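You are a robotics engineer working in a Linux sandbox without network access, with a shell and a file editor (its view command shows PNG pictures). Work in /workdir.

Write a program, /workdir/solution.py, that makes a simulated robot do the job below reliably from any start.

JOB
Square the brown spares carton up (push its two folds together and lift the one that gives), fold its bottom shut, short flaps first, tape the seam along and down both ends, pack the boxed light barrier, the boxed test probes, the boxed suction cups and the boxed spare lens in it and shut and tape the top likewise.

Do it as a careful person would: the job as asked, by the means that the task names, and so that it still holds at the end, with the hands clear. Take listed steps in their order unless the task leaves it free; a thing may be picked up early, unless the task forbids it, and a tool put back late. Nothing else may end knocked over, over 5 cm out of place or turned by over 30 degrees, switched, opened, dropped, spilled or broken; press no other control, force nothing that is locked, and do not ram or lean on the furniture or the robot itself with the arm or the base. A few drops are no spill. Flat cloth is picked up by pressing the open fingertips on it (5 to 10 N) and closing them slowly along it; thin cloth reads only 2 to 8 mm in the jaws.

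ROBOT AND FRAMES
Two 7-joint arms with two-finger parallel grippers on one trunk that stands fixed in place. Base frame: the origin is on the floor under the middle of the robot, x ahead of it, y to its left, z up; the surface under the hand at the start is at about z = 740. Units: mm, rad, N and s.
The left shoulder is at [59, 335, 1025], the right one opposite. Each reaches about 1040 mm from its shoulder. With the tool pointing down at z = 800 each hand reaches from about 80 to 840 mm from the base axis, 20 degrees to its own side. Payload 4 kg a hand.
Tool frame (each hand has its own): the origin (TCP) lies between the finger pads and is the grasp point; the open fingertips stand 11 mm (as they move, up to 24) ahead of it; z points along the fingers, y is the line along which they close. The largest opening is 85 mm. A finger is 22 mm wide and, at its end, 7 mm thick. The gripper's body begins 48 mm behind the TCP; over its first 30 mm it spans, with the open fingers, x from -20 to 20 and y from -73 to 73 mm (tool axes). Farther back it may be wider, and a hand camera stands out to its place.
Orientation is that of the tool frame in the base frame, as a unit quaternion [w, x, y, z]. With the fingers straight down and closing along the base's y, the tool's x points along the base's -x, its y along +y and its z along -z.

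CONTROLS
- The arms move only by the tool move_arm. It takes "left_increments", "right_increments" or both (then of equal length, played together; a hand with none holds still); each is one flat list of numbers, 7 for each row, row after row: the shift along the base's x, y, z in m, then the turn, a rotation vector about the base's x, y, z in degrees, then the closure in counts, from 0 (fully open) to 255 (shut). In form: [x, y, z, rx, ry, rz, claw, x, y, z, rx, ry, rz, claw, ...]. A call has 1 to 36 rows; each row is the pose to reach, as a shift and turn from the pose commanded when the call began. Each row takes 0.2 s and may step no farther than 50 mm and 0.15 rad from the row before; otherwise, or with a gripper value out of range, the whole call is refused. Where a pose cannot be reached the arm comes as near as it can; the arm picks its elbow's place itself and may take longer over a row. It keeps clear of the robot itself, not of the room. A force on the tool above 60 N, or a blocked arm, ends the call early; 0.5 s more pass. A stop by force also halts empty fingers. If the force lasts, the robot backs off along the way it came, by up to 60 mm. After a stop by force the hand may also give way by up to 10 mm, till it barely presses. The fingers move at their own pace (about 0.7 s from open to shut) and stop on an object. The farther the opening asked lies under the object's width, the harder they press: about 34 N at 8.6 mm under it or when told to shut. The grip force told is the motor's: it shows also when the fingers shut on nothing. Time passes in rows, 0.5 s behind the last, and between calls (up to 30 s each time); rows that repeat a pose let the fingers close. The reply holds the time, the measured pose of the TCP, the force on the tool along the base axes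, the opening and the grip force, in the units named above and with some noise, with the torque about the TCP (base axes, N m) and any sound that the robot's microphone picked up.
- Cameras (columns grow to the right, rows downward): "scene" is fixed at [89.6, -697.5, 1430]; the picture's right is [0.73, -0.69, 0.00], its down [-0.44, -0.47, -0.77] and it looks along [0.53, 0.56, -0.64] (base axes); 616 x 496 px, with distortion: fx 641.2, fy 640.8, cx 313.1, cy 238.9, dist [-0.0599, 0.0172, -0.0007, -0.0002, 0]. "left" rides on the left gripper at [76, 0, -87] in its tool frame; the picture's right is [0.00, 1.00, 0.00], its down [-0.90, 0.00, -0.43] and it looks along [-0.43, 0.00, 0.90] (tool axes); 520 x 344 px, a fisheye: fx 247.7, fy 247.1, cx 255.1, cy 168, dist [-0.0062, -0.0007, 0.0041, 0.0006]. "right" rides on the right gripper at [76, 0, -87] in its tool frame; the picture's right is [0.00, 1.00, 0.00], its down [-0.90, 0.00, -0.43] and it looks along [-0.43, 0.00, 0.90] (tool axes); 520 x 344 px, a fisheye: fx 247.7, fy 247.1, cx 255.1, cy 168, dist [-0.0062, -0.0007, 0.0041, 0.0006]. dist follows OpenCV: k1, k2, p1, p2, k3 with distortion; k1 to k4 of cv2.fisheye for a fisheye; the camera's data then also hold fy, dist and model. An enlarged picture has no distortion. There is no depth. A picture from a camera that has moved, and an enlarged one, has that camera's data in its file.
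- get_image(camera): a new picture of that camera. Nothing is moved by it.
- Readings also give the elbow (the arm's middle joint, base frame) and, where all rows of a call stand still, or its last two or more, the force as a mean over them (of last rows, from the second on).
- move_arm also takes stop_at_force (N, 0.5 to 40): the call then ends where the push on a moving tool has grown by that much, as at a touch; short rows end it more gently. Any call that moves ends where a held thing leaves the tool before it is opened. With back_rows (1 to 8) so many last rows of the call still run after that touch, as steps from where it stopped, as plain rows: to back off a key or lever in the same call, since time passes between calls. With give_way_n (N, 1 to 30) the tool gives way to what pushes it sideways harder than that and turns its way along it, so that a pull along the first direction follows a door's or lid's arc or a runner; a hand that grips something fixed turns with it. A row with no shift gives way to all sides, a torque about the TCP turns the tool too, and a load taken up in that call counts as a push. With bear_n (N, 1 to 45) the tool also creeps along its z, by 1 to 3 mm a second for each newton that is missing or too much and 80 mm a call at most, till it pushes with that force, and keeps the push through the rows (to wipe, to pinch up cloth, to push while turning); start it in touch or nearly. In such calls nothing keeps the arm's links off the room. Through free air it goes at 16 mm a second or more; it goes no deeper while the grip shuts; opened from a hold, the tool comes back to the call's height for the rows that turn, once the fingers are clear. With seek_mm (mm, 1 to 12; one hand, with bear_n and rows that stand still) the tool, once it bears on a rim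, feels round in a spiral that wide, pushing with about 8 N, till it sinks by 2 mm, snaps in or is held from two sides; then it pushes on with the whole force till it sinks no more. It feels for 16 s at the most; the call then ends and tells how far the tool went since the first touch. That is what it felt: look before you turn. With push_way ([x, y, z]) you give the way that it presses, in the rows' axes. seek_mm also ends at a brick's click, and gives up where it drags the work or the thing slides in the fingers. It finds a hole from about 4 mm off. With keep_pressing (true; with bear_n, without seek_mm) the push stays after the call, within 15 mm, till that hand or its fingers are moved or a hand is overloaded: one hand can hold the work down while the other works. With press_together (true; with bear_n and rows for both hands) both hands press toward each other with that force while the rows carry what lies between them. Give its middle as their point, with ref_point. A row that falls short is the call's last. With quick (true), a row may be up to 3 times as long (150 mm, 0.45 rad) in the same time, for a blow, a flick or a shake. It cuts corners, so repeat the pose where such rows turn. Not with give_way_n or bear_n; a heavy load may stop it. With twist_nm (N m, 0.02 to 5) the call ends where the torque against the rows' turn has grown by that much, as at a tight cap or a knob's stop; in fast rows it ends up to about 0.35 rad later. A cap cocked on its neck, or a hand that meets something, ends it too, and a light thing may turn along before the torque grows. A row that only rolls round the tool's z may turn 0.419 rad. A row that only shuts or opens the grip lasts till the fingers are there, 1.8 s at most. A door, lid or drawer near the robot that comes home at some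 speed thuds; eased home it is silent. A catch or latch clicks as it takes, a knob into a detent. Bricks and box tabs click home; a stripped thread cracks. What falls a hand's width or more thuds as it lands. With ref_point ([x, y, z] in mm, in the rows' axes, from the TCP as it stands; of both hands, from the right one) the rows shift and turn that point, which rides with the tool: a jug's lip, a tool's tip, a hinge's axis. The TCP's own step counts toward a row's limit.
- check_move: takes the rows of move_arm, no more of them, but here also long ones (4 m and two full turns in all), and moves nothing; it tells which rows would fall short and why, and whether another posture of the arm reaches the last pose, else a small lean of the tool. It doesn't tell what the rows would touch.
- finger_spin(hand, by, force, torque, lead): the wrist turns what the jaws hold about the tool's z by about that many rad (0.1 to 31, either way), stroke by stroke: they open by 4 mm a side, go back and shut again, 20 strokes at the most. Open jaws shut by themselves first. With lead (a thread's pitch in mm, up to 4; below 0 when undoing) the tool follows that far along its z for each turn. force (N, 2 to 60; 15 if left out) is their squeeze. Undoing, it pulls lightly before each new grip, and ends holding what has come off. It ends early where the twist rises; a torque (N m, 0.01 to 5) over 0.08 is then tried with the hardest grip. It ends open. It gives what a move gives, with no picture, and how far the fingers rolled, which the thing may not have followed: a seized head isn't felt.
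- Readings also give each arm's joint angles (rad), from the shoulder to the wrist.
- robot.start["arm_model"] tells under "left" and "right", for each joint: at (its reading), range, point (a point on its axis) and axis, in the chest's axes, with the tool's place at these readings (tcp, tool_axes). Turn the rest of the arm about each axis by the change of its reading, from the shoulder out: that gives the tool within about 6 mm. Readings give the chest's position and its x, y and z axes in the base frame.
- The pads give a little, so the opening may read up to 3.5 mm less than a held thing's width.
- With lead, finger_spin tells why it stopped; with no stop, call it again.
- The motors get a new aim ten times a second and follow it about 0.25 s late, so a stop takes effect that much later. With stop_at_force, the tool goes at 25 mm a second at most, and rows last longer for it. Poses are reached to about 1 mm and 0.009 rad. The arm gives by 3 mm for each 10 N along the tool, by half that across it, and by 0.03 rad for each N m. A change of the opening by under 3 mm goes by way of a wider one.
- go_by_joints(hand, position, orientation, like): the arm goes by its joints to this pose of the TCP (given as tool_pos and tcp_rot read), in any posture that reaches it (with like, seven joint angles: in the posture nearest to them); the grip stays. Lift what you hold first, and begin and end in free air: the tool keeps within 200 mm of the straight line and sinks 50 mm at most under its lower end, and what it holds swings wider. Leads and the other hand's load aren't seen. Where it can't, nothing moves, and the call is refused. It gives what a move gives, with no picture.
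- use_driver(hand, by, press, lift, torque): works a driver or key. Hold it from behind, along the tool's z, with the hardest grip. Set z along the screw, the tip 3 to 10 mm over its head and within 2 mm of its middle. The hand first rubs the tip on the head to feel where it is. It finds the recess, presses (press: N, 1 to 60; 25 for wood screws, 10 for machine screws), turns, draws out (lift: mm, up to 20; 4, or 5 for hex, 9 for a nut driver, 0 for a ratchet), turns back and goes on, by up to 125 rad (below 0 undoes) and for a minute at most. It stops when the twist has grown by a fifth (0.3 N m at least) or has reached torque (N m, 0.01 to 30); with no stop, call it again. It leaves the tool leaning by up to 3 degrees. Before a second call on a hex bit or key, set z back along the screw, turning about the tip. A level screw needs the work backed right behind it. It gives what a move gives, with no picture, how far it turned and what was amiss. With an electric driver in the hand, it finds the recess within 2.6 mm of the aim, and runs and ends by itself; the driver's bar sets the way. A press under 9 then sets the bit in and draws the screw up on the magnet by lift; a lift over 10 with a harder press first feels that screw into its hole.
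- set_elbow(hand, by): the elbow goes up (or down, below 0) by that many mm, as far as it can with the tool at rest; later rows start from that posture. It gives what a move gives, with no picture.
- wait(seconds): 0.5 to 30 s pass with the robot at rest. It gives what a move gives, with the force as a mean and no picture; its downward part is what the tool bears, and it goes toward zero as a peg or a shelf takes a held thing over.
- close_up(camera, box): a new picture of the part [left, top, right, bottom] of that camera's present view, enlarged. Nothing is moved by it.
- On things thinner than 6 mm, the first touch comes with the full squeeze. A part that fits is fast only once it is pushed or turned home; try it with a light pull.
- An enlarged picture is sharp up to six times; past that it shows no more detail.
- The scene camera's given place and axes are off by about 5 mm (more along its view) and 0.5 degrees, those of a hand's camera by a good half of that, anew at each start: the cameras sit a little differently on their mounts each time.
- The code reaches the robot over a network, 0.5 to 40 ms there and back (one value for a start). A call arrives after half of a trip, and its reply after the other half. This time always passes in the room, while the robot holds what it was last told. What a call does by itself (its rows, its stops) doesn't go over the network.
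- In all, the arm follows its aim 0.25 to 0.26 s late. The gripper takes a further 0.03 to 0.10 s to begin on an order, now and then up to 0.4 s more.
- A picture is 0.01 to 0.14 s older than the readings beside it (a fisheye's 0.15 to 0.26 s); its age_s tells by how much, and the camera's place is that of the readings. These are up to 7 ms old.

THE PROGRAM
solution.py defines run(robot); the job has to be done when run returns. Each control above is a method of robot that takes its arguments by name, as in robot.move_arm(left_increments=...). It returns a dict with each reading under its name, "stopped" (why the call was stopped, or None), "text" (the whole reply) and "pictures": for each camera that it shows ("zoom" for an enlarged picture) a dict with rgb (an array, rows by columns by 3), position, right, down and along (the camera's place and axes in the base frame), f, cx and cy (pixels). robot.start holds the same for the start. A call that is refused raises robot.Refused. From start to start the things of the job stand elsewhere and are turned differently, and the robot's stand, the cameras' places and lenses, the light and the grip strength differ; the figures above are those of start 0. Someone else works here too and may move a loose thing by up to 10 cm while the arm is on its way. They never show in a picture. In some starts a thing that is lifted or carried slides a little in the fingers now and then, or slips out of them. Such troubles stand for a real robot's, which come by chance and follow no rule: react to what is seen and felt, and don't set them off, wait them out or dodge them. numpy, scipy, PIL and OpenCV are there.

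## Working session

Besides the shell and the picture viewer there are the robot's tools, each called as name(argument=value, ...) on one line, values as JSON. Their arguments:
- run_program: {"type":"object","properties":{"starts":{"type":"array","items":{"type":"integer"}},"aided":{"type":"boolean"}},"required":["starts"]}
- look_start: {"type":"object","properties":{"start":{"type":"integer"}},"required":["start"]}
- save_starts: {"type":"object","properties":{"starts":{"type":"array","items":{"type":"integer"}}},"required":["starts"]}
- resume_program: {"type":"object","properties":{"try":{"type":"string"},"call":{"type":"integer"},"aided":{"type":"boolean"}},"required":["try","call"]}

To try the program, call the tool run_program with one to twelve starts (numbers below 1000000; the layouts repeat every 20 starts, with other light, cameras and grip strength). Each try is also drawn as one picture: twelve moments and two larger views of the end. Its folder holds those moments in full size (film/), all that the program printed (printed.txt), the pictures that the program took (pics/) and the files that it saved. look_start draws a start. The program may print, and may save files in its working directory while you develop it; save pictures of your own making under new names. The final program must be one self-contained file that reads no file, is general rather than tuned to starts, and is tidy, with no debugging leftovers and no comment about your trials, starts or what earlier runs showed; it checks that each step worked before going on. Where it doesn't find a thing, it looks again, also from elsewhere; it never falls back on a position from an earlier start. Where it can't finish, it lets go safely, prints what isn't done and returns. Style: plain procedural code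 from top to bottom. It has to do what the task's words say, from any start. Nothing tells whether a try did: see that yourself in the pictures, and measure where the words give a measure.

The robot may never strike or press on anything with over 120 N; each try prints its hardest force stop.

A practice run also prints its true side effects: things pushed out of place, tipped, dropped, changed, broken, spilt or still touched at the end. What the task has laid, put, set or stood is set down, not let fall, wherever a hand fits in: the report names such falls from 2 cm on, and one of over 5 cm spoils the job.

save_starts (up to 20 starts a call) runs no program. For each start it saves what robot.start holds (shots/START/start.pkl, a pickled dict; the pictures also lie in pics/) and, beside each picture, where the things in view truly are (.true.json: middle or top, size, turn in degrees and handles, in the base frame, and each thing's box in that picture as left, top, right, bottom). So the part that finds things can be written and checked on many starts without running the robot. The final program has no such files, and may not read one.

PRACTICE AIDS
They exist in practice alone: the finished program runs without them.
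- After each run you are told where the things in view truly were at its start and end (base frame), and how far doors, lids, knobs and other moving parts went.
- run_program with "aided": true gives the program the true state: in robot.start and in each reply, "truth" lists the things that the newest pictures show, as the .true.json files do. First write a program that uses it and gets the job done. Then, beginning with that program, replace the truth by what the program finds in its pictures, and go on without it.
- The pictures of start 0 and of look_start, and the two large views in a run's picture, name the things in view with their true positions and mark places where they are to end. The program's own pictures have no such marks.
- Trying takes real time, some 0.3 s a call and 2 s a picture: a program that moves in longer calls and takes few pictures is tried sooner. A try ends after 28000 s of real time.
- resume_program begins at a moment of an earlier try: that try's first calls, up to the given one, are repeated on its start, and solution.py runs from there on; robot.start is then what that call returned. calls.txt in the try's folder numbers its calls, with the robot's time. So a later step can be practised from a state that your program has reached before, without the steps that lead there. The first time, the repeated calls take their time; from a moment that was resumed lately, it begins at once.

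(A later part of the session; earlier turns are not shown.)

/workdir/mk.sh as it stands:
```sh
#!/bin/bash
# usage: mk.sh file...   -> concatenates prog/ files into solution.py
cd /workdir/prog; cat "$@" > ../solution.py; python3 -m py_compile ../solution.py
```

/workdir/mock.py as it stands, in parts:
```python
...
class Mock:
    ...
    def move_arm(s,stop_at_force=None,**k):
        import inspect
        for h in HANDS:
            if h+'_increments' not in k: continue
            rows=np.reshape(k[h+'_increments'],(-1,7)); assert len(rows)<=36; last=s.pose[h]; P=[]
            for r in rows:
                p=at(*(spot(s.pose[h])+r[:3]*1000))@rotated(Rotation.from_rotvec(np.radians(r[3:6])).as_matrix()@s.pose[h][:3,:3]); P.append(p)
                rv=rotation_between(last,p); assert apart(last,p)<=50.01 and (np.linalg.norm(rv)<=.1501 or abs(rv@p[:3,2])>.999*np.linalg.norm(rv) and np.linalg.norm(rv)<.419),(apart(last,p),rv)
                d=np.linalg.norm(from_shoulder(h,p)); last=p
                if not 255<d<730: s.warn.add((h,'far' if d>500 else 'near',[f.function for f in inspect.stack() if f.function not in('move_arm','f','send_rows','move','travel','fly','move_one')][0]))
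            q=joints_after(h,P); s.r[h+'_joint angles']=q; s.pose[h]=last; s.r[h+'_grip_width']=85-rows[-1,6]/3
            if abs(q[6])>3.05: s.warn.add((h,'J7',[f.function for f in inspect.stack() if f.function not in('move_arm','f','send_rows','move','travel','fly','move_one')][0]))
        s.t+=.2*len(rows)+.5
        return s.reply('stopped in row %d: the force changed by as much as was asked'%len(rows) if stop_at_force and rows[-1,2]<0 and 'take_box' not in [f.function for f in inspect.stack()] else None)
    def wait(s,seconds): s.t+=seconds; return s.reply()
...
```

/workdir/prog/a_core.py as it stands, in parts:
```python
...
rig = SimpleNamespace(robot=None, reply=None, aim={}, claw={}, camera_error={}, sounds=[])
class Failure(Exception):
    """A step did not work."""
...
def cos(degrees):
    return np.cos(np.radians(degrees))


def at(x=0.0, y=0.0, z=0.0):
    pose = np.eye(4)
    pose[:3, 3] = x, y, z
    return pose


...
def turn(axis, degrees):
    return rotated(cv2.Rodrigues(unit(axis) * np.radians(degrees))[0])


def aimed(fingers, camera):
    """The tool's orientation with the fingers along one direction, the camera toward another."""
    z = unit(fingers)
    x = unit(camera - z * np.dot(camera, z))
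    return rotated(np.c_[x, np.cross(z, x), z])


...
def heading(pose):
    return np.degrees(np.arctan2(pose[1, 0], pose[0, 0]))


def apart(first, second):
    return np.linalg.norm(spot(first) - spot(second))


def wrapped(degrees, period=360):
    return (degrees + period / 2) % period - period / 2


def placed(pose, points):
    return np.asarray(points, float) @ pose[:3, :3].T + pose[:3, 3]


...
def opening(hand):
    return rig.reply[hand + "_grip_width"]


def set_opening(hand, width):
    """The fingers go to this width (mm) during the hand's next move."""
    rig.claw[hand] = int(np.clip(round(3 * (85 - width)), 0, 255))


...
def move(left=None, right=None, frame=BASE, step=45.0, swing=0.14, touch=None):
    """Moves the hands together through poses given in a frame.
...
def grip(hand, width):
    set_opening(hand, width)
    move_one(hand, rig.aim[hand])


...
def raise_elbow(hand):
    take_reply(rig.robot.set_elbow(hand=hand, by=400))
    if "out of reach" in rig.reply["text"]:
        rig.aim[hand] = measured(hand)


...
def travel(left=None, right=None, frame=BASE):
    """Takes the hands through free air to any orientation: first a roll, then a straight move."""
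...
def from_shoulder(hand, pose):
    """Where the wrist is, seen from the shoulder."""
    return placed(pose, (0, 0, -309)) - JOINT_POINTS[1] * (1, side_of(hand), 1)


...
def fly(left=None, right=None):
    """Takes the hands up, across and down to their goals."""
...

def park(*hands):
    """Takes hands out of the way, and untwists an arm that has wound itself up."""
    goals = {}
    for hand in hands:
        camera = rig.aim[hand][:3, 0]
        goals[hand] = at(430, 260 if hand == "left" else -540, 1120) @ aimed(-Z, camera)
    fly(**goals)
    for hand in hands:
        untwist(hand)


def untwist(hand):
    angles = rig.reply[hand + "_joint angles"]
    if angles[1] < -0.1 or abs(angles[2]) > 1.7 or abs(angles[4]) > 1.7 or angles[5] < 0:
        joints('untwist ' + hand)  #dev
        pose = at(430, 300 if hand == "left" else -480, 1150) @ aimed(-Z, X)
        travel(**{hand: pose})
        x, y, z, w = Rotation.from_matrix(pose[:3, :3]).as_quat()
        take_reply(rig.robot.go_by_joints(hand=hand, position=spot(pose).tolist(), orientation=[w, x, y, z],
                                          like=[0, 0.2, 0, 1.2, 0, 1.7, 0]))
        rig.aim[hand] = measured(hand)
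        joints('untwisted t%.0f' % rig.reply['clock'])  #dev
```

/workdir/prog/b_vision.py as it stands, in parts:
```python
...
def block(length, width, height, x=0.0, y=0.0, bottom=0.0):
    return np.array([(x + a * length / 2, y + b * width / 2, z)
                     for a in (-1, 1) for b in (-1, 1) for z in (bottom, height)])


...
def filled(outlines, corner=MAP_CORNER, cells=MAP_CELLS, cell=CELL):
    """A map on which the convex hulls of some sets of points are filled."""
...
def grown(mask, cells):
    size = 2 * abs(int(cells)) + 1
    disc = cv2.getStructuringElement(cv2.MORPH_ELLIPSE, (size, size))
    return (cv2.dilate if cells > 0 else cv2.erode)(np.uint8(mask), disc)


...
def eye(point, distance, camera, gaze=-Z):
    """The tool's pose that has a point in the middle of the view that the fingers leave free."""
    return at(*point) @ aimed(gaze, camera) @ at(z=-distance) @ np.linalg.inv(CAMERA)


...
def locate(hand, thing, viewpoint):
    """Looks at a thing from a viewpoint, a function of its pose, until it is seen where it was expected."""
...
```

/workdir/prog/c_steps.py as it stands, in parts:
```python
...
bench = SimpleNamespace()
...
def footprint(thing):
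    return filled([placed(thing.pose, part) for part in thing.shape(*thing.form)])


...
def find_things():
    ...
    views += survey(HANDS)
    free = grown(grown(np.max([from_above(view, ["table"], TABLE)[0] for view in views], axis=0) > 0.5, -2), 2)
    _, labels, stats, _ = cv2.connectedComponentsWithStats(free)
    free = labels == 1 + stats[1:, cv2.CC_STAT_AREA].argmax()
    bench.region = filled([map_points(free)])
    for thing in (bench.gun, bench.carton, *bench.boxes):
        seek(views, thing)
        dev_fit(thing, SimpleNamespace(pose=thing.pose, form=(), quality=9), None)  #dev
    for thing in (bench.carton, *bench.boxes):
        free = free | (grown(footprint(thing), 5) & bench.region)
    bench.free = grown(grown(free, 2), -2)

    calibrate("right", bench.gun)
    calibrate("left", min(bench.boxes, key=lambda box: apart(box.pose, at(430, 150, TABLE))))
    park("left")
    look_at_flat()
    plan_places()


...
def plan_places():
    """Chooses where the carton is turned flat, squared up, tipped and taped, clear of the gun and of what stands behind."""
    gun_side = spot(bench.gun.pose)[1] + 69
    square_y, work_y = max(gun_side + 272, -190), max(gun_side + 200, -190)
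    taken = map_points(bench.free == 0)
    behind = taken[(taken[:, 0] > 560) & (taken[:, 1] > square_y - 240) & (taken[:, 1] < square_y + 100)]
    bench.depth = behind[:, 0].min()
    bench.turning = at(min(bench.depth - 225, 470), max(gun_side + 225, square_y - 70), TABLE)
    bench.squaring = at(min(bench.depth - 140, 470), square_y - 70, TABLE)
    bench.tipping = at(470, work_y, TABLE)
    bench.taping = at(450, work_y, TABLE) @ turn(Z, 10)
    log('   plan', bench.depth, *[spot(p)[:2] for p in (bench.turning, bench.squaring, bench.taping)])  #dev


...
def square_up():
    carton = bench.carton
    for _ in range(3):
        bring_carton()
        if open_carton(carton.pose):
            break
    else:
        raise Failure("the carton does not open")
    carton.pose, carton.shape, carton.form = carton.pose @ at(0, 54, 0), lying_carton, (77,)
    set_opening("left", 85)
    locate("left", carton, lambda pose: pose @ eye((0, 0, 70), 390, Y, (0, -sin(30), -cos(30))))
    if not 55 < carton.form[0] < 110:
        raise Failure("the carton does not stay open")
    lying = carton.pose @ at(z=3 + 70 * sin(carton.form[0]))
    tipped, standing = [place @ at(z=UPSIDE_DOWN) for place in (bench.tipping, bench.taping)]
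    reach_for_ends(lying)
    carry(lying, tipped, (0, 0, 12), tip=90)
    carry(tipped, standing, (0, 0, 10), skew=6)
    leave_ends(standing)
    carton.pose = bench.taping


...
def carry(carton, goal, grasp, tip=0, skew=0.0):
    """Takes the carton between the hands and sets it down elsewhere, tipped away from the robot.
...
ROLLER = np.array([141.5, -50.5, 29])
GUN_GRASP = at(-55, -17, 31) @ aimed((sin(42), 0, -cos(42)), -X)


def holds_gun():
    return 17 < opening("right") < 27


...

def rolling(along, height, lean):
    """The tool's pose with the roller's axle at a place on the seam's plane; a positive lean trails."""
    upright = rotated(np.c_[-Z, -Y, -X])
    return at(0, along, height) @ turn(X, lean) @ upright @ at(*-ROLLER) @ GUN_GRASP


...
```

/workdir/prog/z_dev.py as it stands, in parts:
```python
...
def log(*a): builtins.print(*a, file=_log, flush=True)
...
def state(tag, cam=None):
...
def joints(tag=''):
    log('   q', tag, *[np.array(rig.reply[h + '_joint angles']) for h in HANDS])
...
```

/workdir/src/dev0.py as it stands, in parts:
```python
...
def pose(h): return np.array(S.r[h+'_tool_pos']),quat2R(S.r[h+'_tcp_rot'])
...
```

View /workdir/v/a.png

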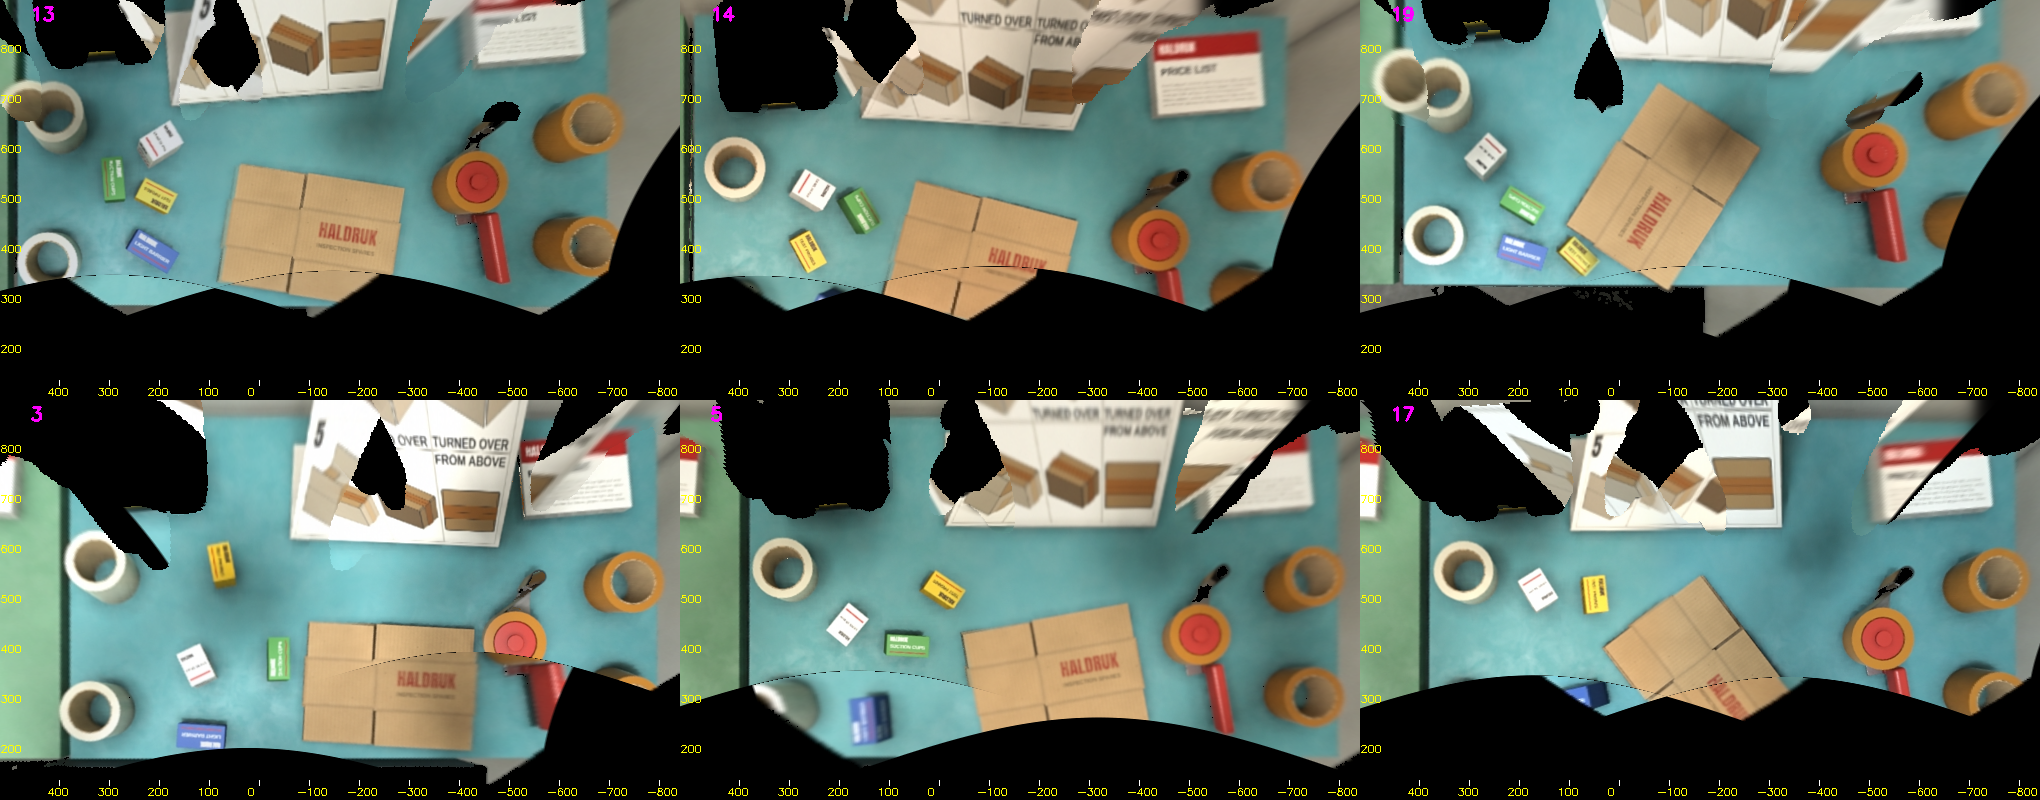

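```bash
cd /workdir && python3 - <<'E'
p='/workdir/prog/c_steps.py'; s=open(p).read()
old=s[s.index('def holds_gun'):s.index('def rolling(')]
new='''GUN_OUTLINE = [block(140, 26, 0, -85, -17), block(112, 112, 0, 35, 10), block(80, 80, 0, 115, -25)]


def holds_gun():
    return 17 < opening("right") < 27


def look_at_gun():
    set_opening("right", 85)
    locate("right", bench.gun, lambda pose: pose @ eye((-35, 0, 50), 240, -Y))


def handy_place(pose):
    """The nearest free place for the gun at which the right arm can take it without folding up."""
    hand = [block(70, 40, 0, -175, -17), block(50, 130, 0, -95, -17)]
    changes = sorted(np.mgrid[0:150:10, 0:-50:-10, 0:35:5].reshape(3, -1).T, key=lambda change: abs(change) @ (1, 1, 3))
    for x, y, yaw in changes:
        place = at(x, y) @ pose @ at(35, 10) @ turn(Z, yaw) @ at(-35, -10)
        if np.linalg.norm(from_shoulder("right", place @ GUN_GRASP)) > 265:
            if not (x or y or yaw) or bench.free[filled([placed(place, part) for part in GUN_OUTLINE + hand]) > 0].all():
                return place
    raise Failure("there is no room to take the tape gun")


def drag_gun(goal):
    """Takes the gun's handle from above and slides the gun to a pose."""
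    grasp = at(-60, -17, 31) @ aimed(-Z, X)
    start = bench.gun.pose
    set_opening("right", 52)
    fly(right=at(z=70) @ start @ grasp)
    move(right=[at(z=25) @ start @ grasp, start @ grasp], step=[25, 10])
    grip("right", 0)
    if holds_gun():
        move(right=[at(z=1) @ pose @ grasp for pose in (start, goal)], step=12, swing=0.05)
        bench.gun.pose = goal
    grip("right", 52)
    move(right=at(z=70) @ rig.aim["right"], step=25)
    state('dragged')  #dev


def take_gun():
    gun = bench.gun
    look_at_gun()
    bench.gun_home = gun.pose
    for _ in range(4):
        place = handy_place(gun.pose)
        if apart(place, gun.pose) > 1:
            drag_gun(handy_place(at(x=-10) @ gun.pose) if False else place)
        else:
            grasp = gun.pose @ GUN_GRASP
            set_opening("right", 52)
            travel(right=at(z=130) @ grasp)
            raise_elbow("right")
            move(right=[at(z=25) @ grasp, grasp], step=[45, 10])
            grip("right", 0)
            if holds_gun():
                bench.held["right"] = gun
                move(right=[at(z=40) @ grasp, at(z=250) @ grasp], step=[10, 45])
                state('gun up', 'right'); joints()  #dev
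                return
            grip("right", 52)
        look_at_gun()
    raise Failure("the tape gun can't be picked up")


def return_gun():
    gun = bench.gun
    grasp = gun.pose @ GUN_GRASP
    move(right=[at(z=250) @ grasp, at(z=25) @ grasp], step=[45, 30])
    move(right=at(z=-8) @ grasp, step=5, touch=5)
    grip("right", 52)
    del bench.held["right"]
    move(right=[at(z=40) @ rig.aim["right"], at(z=230) @ rig.aim["right"]], step=[15, 45])
    state('gun back'); joints()  #dev
    for _ in range(3):
        look_at_gun()
        if apart(gun.pose, bench.gun_home) < 20 and abs(wrapped(heading(gun.pose) - heading(bench.gun_home))) < 10:
            return
        drag_gun(bench.gun_home)


'''
new=new.replace('''        place = handy_place(gun.pose)
        if apart(place, gun.pose) > 1:
            drag_gun(handy_place(at(x=-10) @ gun.pose) if False else place)
''','''        if np.linalg.norm(from_shoulder("right", gun.pose @ GUN_GRASP)) < 260:
            drag_gun(handy_place(gun.pose))
''').replace('''        if np.linalg.norm(from_shoulder("right", place @ GUN_GRASP)) > 265:
            if not (x or y or yaw) or bench.free[filled([placed(place, part) for part in GUN_OUTLINE + hand]) > 0].all():
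                return place
''','''        if (np.linalg.norm(from_shoulder("right", place @ GUN_GRASP)) > 272
                and bench.free[filled([placed(place, part) for part in GUN_OUTLINE + hand]) > 0].mean() > 0.99):
            log('   handy', x, y, yaw)  #dev
            return place
''').replace('GUN_OUTLINE = [','GUN_OUTLINE = [',1)
s=s.replace("-cos(42)), -X)\n\n\n"+old,"-cos(42)), -X)\n"+new)
assert 'drag_gun' in s
s=s.replace('''    for thing in (bench.carton, *bench.boxes):
        free = free | (grown(footprint(thing), 5) & bench.region)
    bench.free = grown(grown(free, 2), -2)
''','''    movable = filled([placed(bench.gun.pose, part) for part in GUN_OUTLINE])
    for thing in (bench.carton, *bench.boxes):
        movable |= footprint(thing)
    bench.free = grown(grown(free | (grown(movable, 6) & bench.region), 2), -2)
''')
s=s.replace("bench.tipping = at(470,","bench.tipping = at(482,").replace("carry(lying, tipped, (0, 0, 12), tip=90)","carry(lying, tipped, (12, 0, 12), tip=90)")
open(p,'w').write(s)
p='/workdir/prog/a_core.py'; s=open(p).read()
old=s[s.index('def park('):s.index('def untwist')]
s=s.replace(old,'''def park(*hands):
    """Takes hands out of the way."""
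    places = {"left": at(430, 280, 1120) @ aimed(-Z, Y), "right": at(430, -520, 1120) @ aimed(-Z, X)}
    fly(**{hand: places[hand] for hand in hands})
    for hand in hands:
        untwist(hand)


''')
s=s.replace('''def untwist(hand):
''','''def untwist(hand):
    """Brings an arm that has wound itself up back to its plain posture."""
''')
open(p,'w').write(s)
p='/workdir/mock.py'; s=open(p).read()
s=s.replace("if stop_at_force and rows[-1,2]<0 and","if stop_at_force and len(rows)<36 and rows[-1,2]<0 and").replace("255<d","250<d")
open(p,'w').write(s)
E
./mk.sh a_core.py b_vision.py c_steps.py z_dev.py; time python3 mock.py 0 2 6 9 12 13 14 17 19 2>&1 | tail -30; grep handy /tmp/mock/log.txt
```

```text
The carton is packed, shut and taped.
0 t612 #326 [('right', 'J7', 'grip'), ('right', 'J7', 'return_gun'), ('right', 'J7', 'take_gun'), ('right', 'near', 'return_gun')]
The carton is packed, shut and taped.
2 t588 #307 [('left', 'J7', 'locate'), ('left', 'J7', 'lower_into_carton'), ('right', 'J7', 'locate'), ('right', 'J7', 'take_gun')]
The carton is packed, shut and taped.
6 t619 #332 [('left', 'J7', 'lower_into_carton'), ('right', 'J7', 'grip'), ('right', 'J7', 'locate'), ('right', 'J7', 'return_gun'), ('right', 'near', 'return_gun')]
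The carton is packed, shut and taped.
9 t632 #338 [('right', 'J7', 'grip'), ('right', 'J7', 'locate'), ('right', 'J7', 'return_gun')]
The carton is packed, shut and taped.
12 t621 #328 [('left', 'J7', 'grip'), ('left', 'J7', 'lower_into_carton'), ('right', 'J7', 'grip'), ('right', 'J7', 'locate'), ('right', 'J7', 'return_gun')]
The carton is packed, shut and taped.
13 t629 #349 [('right', 'J7', 'survey'), ('right', 'J7', 'take_gun')]
The carton is packed, shut and taped.
14 t656 #364 [('left', 'near', 'carry'), ('right', 'J7', 'survey')]
The carton is packed, shut and taped.
17 t629 #338 [('right', 'J7', 'grip'), ('right', 'J7', 'locate'), ('right', 'J7', 'return_gun'), ('right', 'near', 'return_gun')]
The carton is packed, shut and taped.
19 t670 #371 [('left', 'J7', 'grip'), ('left', 'J7', 'lower_into_carton'), ('right', 'J7', 'locate'), ('right', 'J7', 'return_gun'), ('right', 'J7', 'survey'), ('right', 'near', 'return_gun')]
   handy 0 0 5
   handy 0 0 5
   handy 0 -10 20
   handy 0 -10 20
   handy 0 0 25
   handy 0 0 25
   handy 0 0 5
   handy 0 0 10
   handy 0 0 10
real	0m26.166s
user	0m26.177s
sys	0m0.104s
```

run_program(starts=[24,21,26,34], aided=true)

```text
start 24: the program ran to its end; ended at 5 s after 5 calls; force stops 0; side effects: none; picture: runs/040_start24/film.png
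truly, at the start (base frame, mm): brown spares carton middle [453.0, -171.0, 742.0], turned -79.0 degrees; boxed light barrier middle [315.0, 10.0, 756.0], turned -53.0 degrees; brown spares carton inside top [409.0, -180.0, 813.0], turned -79.0 degrees; boxed test probes middle [457.0, 158.0, 753.0], turned 103.0 degrees; boxed suction cups middle [507.0, 38.0, 757.0], turned -11.0 degrees; boxed spare lens middle [637.0, 83.0, 760.0], turned -53.0 degrees; brown spares carton back wall middle [479.0, -308.0, 751.0], turned to 178.0 degrees (shut 90.0, open 0.0); brown spares carton back top flap middle [564.0, -292.0, 751.0], turned to 0.0 degrees (shut 90.0, open 0.0); brown spares carton right wall middle [485.0, -338.0, 744.0], turned to 2.0 degrees (shut 90.0, open 0.0); brown spares carton back bottom flap middle [394.0, -325.0, 751.0], turned to 0.0 degrees (shut 90.0, open 0.0); brown spares carton right top flap middle [566.0, -322.0, 744.0], turned to -0.0 degrees (shut 90.0, open 0.0); brown spares carton left wall middle [447.0, -141.0, 748.0], turned to 2.0 degrees (shut 90.0, open 0.0); brown spares carton right bottom flap middle [404.0, -354.0, 744.0], turned to -0.0 degrees (shut 90.0, open 0.0); brown spares carton front top flap middle [537.0, -155.0, 742.0], turned to 0.0 degrees (shut 90.0, open 0.0); brown spares carton left top flap middle [528.0, -126.0, 748.0], turned to 0.0 degrees (shut 90.0, open 0.0); brown spares carton front bottom flap middle [368.0, -187.0, 742.0], turned to 0.0 degrees (shut 90.0, open 0.0)
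truly, at the end (base frame, mm): brown spares carton middle [453.0, -171.0, 742.0], turned -79.0 degrees; boxed light barrier middle [315.0, 10.0, 756.0], turned -53.0 degrees; brown spares carton inside top [409.0, -180.0, 813.0], turned -79.0 degrees; boxed test probes middle [457.0, 158.0, 753.0], turned 103.0 degrees; boxed suction cups middle [507.0, 38.0, 757.0], turned -11.0 degrees; boxed spare lens middle [637.0, 83.0, 760.0], turned -53.0 degrees; leaflet middle [764.0, -337.0, 873.0], turned -87.0 degrees; cream tape roll middle [600.0, 250.0, 764.0], turned -90.0 degrees; brown spares carton right top flap middle [566.0, -322.0, 744.0], turned to -0.0 degrees (shut 90.0, open 0.0); brown spares carton back top flap middle [564.0, -292.0, 751.0], turned to 0.0 degrees (shut 90.0, open 0.0); brown spares carton right wall middle [485.0, -338.0, 744.0], turned to 2.0 degrees (shut 90.0, open 0.0); brown spares carton back wall middle [479.0, -308.0, 751.0], turned to 178.0 degrees (shut 90.0, open 0.0); red tape gun middle [439.0, -566.0, 769.0], turned 10.0 degrees; brown spares carton right bottom flap middle [404.0, -354.0, 744.0], turned to -0.0 degrees (shut 90.0, open 0.0); brown spares carton back bottom flap middle [394.0, -325.0, 751.0], turned to 0.0 degrees (shut 90.0, open 0.0); black antistatic tote middle [800.0, 170.0, 767.0], turned -85.0 degrees
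truly, parts that move: brown spares carton back wall turns from 90 (shut) to 0 (open) degrees: 178 at the start, 178 to 178 on the way, 178 at the end; brown spares carton back top flap turns from 90 (shut) to 0 (open) degrees: 0 at the start, 0 to 0 on the way, 0 at the end; brown spares carton right wall turns from 90 (shut) to 0 (open) degrees: 2 at the start, 2 to 2 on the way, 2 at the end; brown spares carton back bottom flap turns from 90 (shut) to 0 (open) degrees: 0 at the start, 0 to 0 on the way, 0 at the end; brown spares carton right top flap turns from 90 (shut) to 0 (open) degrees: -0 at the start, -0 to -0 on the way, -0 at the end; brown spares carton left wall turns from 90 (shut) to 0 (open) degrees: 2 at the start, 2 to 2 on the way, 2 at the end; brown spares carton right bottom flap turns from 90 (shut) to 0 (open) degrees: -0 at the start, -0 to -0 on the way, -0 at the end; brown spares carton front top flap turns from 90 (shut) to 0 (open) degrees: 0 at the start, 0 to 0 on the way, 0 at the end
Stopped: right hand out of reach, approached as far as the arm can: row 1 (row 1: joint 6, 7 at its end (1 is at the shoulder); short by 9.0 mm and 0.017 rad). Not done: find the things, square the carton up, fold the bottom shut, tape the bottom, turn the carton over, pack the boxes, fold the top shut, tape the top.

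start 21: the program ran to its end; ended at 7 s after 5 calls; force stops 0; side effects: none; picture: runs/040_start21/film.png
truly, at the start (base frame, mm): brown spares carton middle [406.0, -206.0, 742.0], turned -74.0 degrees; boxed light barrier middle [523.0, 174.0, 756.0], turned 17.0 degrees; brown spares carton inside top [363.0, -219.0, 813.0], turned -74.0 degrees; boxed test probes middle [375.0, -1.0, 753.0], turned 136.0 degrees; boxed suction cups middle [492.0, 66.0, 757.0], turned 0.0 degrees; boxed spare lens middle [488.0, -38.0, 760.0], turned -153.0 degrees; brown spares carton right wall middle [453.0, -370.0, 744.0], turned to 2.0 degrees (shut 90.0, open 0.0); brown spares carton back wall middle [444.0, -341.0, 751.0], turned to 178.0 degrees (shut 90.0, open 0.0); brown spares carton right top flap middle [532.0, -347.0, 744.0], turned to -0.0 degrees (shut 90.0, open 0.0); brown spares carton back top flap middle [527.0, -317.0, 751.0], turned to 0.0 degrees (shut 90.0, open 0.0); brown spares carton right bottom flap middle [373.0, -392.0, 744.0], turned to -0.0 degrees (shut 90.0, open 0.0); red tape gun middle [489.0, -566.0, 769.0], turned 10.0 degrees; brown spares carton back bottom flap middle [361.0, -365.0, 751.0], turned to 0.0 degrees (shut 90.0, open 0.0); brown spares carton left wall middle [397.0, -177.0, 748.0], turned to 2.0 degrees (shut 90.0, open 0.0); brown spares carton left top flap middle [477.0, -155.0, 748.0], turned to 0.0 degrees (shut 90.0, open 0.0); cream tape roll middle [380.0, 260.0, 764.0], turned -90.0 degrees
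truly, at the end (base frame, mm): brown spares carton middle [406.0, -206.0, 742.0], turned -74.0 degrees; boxed light barrier middle [523.0, 174.0, 756.0], turned 17.0 degrees; brown spares carton inside top [363.0, -219.0, 813.0], turned -74.0 degrees; boxed test probes middle [375.0, -1.0, 753.0], turned 136.0 degrees; boxed suction cups middle [492.0, 66.0, 757.0], turned 0.0 degrees; boxed spare lens middle [488.0, -38.0, 760.0], turned -153.0 degrees; cream tape roll middle [650.0, 250.0, 764.0], turned -90.0 degrees; leaflet middle [815.0, -335.0, 873.0], turned -87.0 degrees; brown spares carton back top flap middle [527.0, -317.0, 751.0], turned to 0.0 degrees (shut 90.0, open 0.0); brown spares carton right top flap middle [532.0, -347.0, 744.0], turned to -0.0 degrees (shut 90.0, open 0.0); red tape gun middle [489.0, -566.0, 769.0], turned 10.0 degrees; brown spares carton right wall middle [453.0, -370.0, 744.0], turned to 2.0 degrees (shut 90.0, open 0.0); brown spares carton back wall middle [444.0, -341.0, 751.0], turned to 178.0 degrees (shut 90.0, open 0.0); cream tape roll middle [380.0, 260.0, 764.0], turned -90.0 degrees; brown spares carton right bottom flap middle [373.0, -392.0, 744.0], turned to -0.0 degrees (shut 90.0, open 0.0); brown spares carton back bottom flap middle [361.0, -365.0, 751.0], turned to 0.0 degrees (shut 90.0, open 0.0)
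truly, parts that move: brown spares carton right wall turns from 90 (shut) to 0 (open) degrees: 2 at the start, 2 to 2 on the way, 2 at the end; brown spares carton back wall turns from 90 (shut) to 0 (open) degrees: 178 at the start, 178 to 178 on the way, 178 at the end; brown spares carton right top flap turns from 90 (shut) to 0 (open) degrees: -0 at the start, -0 to -0 on the way, -0 at the end; brown spares carton back top flap turns from 90 (shut) to 0 (open) degrees: 0 at the start, 0 to 0 on the way, 0 at the end; brown spares carton right bottom flap turns from 90 (shut) to 0 (open) degrees: -0 at the start, -0 to -0 on the way, -0 at the end; brown spares carton back bottom flap turns from 90 (shut) to 0 (open) degrees: 0 at the start, 0 to 0 on the way, 0 at the end; brown spares carton left wall turns from 90 (shut) to 0 (open) degrees: 2 at the start, 2 to 2 on the way, 2 at the end; brown spares carton left top flap turns from 90 (shut) to 0 (open) degrees: 0 at the start, 0 to 0 on the way, 0 at the end
Stopped: right hand out of reach, approached as far as the arm can: row 1 (row 1: joint 6, 7 at its end (1 is at the shoulder); short by 4.0 mm and 0.035 rad). Not done: find the things, square the carton up, fold the bottom shut, tape the bottom, turn the carton over, pack the boxes, fold the top shut, tape the top.

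start 26: the program ran to its end; ended at 6 s after 5 calls; force stops 0; side effects: none; picture: runs/040_start26/film.png
truly, at the start (base frame, mm): brown spares carton middle [381.0, -188.0, 742.0], turned 0.0 degrees; boxed light barrier middle [230.0, 56.0, 756.0], turned 88.0 degrees; brown spares carton inside top [381.0, -232.0, 813.0], turned 0.0 degrees; boxed test probes middle [436.0, 71.0, 753.0], turned -71.0 degrees; boxed suction cups middle [357.0, 75.0, 757.0], turned 101.0 degrees; boxed spare lens middle [561.0, 163.0, 760.0], turned 80.0 degrees; brown spares carton back bottom flap middle [521.0, -273.0, 751.0], turned to 0.0 degrees (shut 90.0, open 0.0); red tape gun middle [389.0, -516.0, 769.0], turned 10.0 degrees; brown spares carton front bottom flap middle [381.0, -274.0, 742.0], turned to 0.0 degrees (shut 90.0, open 0.0); brown spares carton back wall middle [521.0, -187.0, 751.0], turned to 178.0 degrees (shut 90.0, open 0.0); brown spares carton left bottom flap middle [351.0, -270.0, 748.0], turned to 0.0 degrees (shut 90.0, open 0.0); cream tape roll middle [550.0, 300.0, 764.0], turned -90.0 degrees; brown spares carton back top flap middle [520.0, -101.0, 751.0], turned to 0.0 degrees (shut 90.0, open 0.0); leaflet middle [734.0, -165.0, 873.0], turned -85.0 degrees; brown spares carton front top flap middle [381.0, -101.0, 742.0], turned to 0.0 degrees (shut 90.0, open 0.0); brown spares carton left top flap middle [350.0, -105.0, 748.0], turned to 0.0 degrees (shut 90.0, open 0.0)
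truly, at the end (base frame, mm): brown spares carton middle [381.0, -188.0, 742.0], turned 0.0 degrees; boxed light barrier middle [230.0, 56.0, 756.0], turned 88.0 degrees; brown spares carton inside top [381.0, -232.0, 813.0], turned 0.0 degrees; boxed test probes middle [436.0, 71.0, 753.0], turned -71.0 degrees; boxed suction cups middle [357.0, 75.0, 757.0], turned 101.0 degrees; boxed spare lens middle [561.0, 163.0, 760.0], turned 80.0 degrees; cream tape roll middle [550.0, 300.0, 764.0], turned -90.0 degrees; brown spares carton back bottom flap middle [521.0, -273.0, 751.0], turned to 0.0 degrees (shut 90.0, open 0.0); leaflet middle [734.0, -165.0, 873.0], turned -85.0 degrees; black antistatic tote middle [750.0, 220.0, 767.0], turned -85.0 degrees; red tape gun middle [389.0, -516.0, 769.0], turned 10.0 degrees; brown spares carton back wall middle [521.0, -187.0, 751.0], turned to 178.0 degrees (shut 90.0, open 0.0); brown spares carton front bottom flap middle [381.0, -274.0, 742.0], turned to 0.0 degrees (shut 90.0, open 0.0)
truly, parts that move: brown spares carton back bottom flap turns from 90 (shut) to 0 (open) degrees: 0 at the start, 0 to 0 on the way, 0 at the end; brown spares carton front bottom flap turns from 90 (shut) to 0 (open) degrees: 0 at the start, 0 to 0 on the way, 0 at the end; brown spares carton back wall turns from 90 (shut) to 0 (open) degrees: 178 at the start, 178 to 178 on the way, 178 at the end; brown spares carton left bottom flap turns from 90 (shut) to 0 (open) degrees: 0 at the start, 0 to 0 on the way, 0 at the end; brown spares carton back top flap turns from 90 (shut) to 0 (open) degrees: 0 at the start, 0 to 0 on the way, 0 at the end; brown spares carton front top flap turns from 90 (shut) to 0 (open) degrees: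 0 at the start, 0 to 0 on the way, 0 at the end; brown spares carton left top flap turns from 90 (shut) to 0 (open) degrees: 0 at the start, 0 to 0 on the way, 0 at the end
Stopped: right hand out of reach, approached as far as the arm can: row 1 (row 1: joint 6 at its end (1 is at the shoulder); short by 4.0 mm and 0.052 rad). Not done: find the things, square the carton up, fold the bottom shut, tape the bottom, turn the carton over, pack the boxes, fold the top shut, tape the top.

start 34: the program ran to its end; ended at 13 s after 6 calls; force stops 0; side effects: none; picture: runs/040_start34/film.png
truly, at the start (base frame, mm): brown spares carton middle [397.0, -17.0, 742.0], turned -104.0 degrees; boxed light barrier middle [277.0, 192.0, 756.0], turned -119.0 degrees; brown spares carton inside top [354.0, -6.0, 813.0], turned -104.0 degrees; boxed test probes middle [397.0, 262.0, 753.0], turned -151.0 degrees; boxed suction cups middle [475.0, 162.0, 757.0], turned 31.0 degrees; boxed spare lens middle [513.0, 257.0, 760.0], turned 149.0 degrees; cream tape roll middle [550.0, 400.0, 764.0], turned -90.0 degrees; brown spares carton front top flap middle [480.0, -38.0, 742.0], turned to 0.0 degrees (shut 90.0, open 0.0); brown spares carton left top flap middle [484.0, -8.0, 748.0], turned to 0.0 degrees (shut 90.0, open 0.0); leaflet middle [749.0, -64.0, 873.0], turned -93.0 degrees; brown spares carton back top flap middle [446.0, -174.0, 751.0], turned to 0.0 degrees (shut 90.0, open 0.0); brown spares carton left wall middle [404.0, 13.0, 748.0], turned to 2.0 degrees (shut 90.0, open 0.0); brown spares carton back wall middle [362.0, -152.0, 751.0], turned to 178.0 degrees (shut 90.0, open 0.0); cream tape roll middle [280.0, 410.0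, 764.0], turned -90.0 degrees; brown spares carton left bottom flap middle [324.0, 33.0, 748.0], turned to 0.0 degrees (shut 90.0, open 0.0); brown spares carton front bottom flap middle [313.0, 5.0, 742.0], turned to 0.0 degrees (shut 90.0, open 0.0)
truly, at the end (base frame, mm): brown spares carton middle [397.0, -17.0, 742.0], turned -104.0 degrees; boxed light barrier middle [277.0, 192.0, 756.0], turned -119.0 degrees; brown spares carton inside top [354.0, -6.0, 813.0], turned -104.0 degrees; boxed test probes middle [397.0, 262.0, 753.0], turned -151.0 degrees; boxed suction cups middle [475.0, 162.0, 757.0], turned 31.0 degrees; boxed spare lens middle [513.0, 257.0, 760.0], turned 149.0 degrees; red tape gun middle [389.0, -416.0, 769.0], turned 10.0 degrees; brown tape roll middle [530.0, -610.0, 764.0], turned -90.0 degrees; cream tape roll middle [550.0, 400.0, 764.0], turned -90.0 degrees; leaflet middle [749.0, -64.0, 873.0], turned -93.0 degrees; price list book middle [750.0, -530.0, 748.0], turned -85.0 degrees; brown spares carton left top flap middle [484.0, -8.0, 748.0], turned to 0.0 degrees (shut 90.0, open 0.0); black antistatic tote middle [750.0, 320.0, 767.0], turned -85.0 degrees; brown spares carton left wall middle [404.0, 13.0, 748.0], turned to 2.0 degrees (shut 90.0, open 0.0); brown spares carton front top flap middle [480.0, -38.0, 742.0], turned to 0.0 degrees (shut 90.0, open 0.0)
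truly, parts that move: brown spares carton front top flap turns from 90 (shut) to 0 (open) degrees: 0 at the start, 0 to 0 on the way, 0 at the end; brown spares carton left top flap turns from 90 (shut) to 0 (open) degrees: 0 at the start, 0 to 0 on the way, 0 at the end; brown spares carton back top flap turns from 90 (shut) to 0 (open) degrees: 0 at the start, 0 to 0 on the way, 0 at the end; brown spares carton left wall turns from 90 (shut) to 0 (open) degrees: 2 at the start, 2 to 2 on the way, 2 at the end; brown spares carton back wall turns from 90 (shut) to 0 (open) degrees: 178 at the start, 178 to 178 on the way, 178 at the end; brown spares carton left bottom flap turns from 90 (shut) to 0 (open) degrees: 0 at the start, 0 to 0 on the way, 0 at the end; brown spares carton front bottom flap turns from 90 (shut) to 0 (open) degrees: 0 at the start, 0 to 0 on the way, 0 at the end
Stopped: left hand out of reach, approached as far as the arm can: row 1 (row 1: joint 6 at its end (1 is at the shoulder); short by 8.0 mm and 0.017 rad). Not done: find the things, square the carton up, fold the bottom shut, tape the bottom, turn the carton over, pack the boxes, fold the top shut, tape the top.
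```

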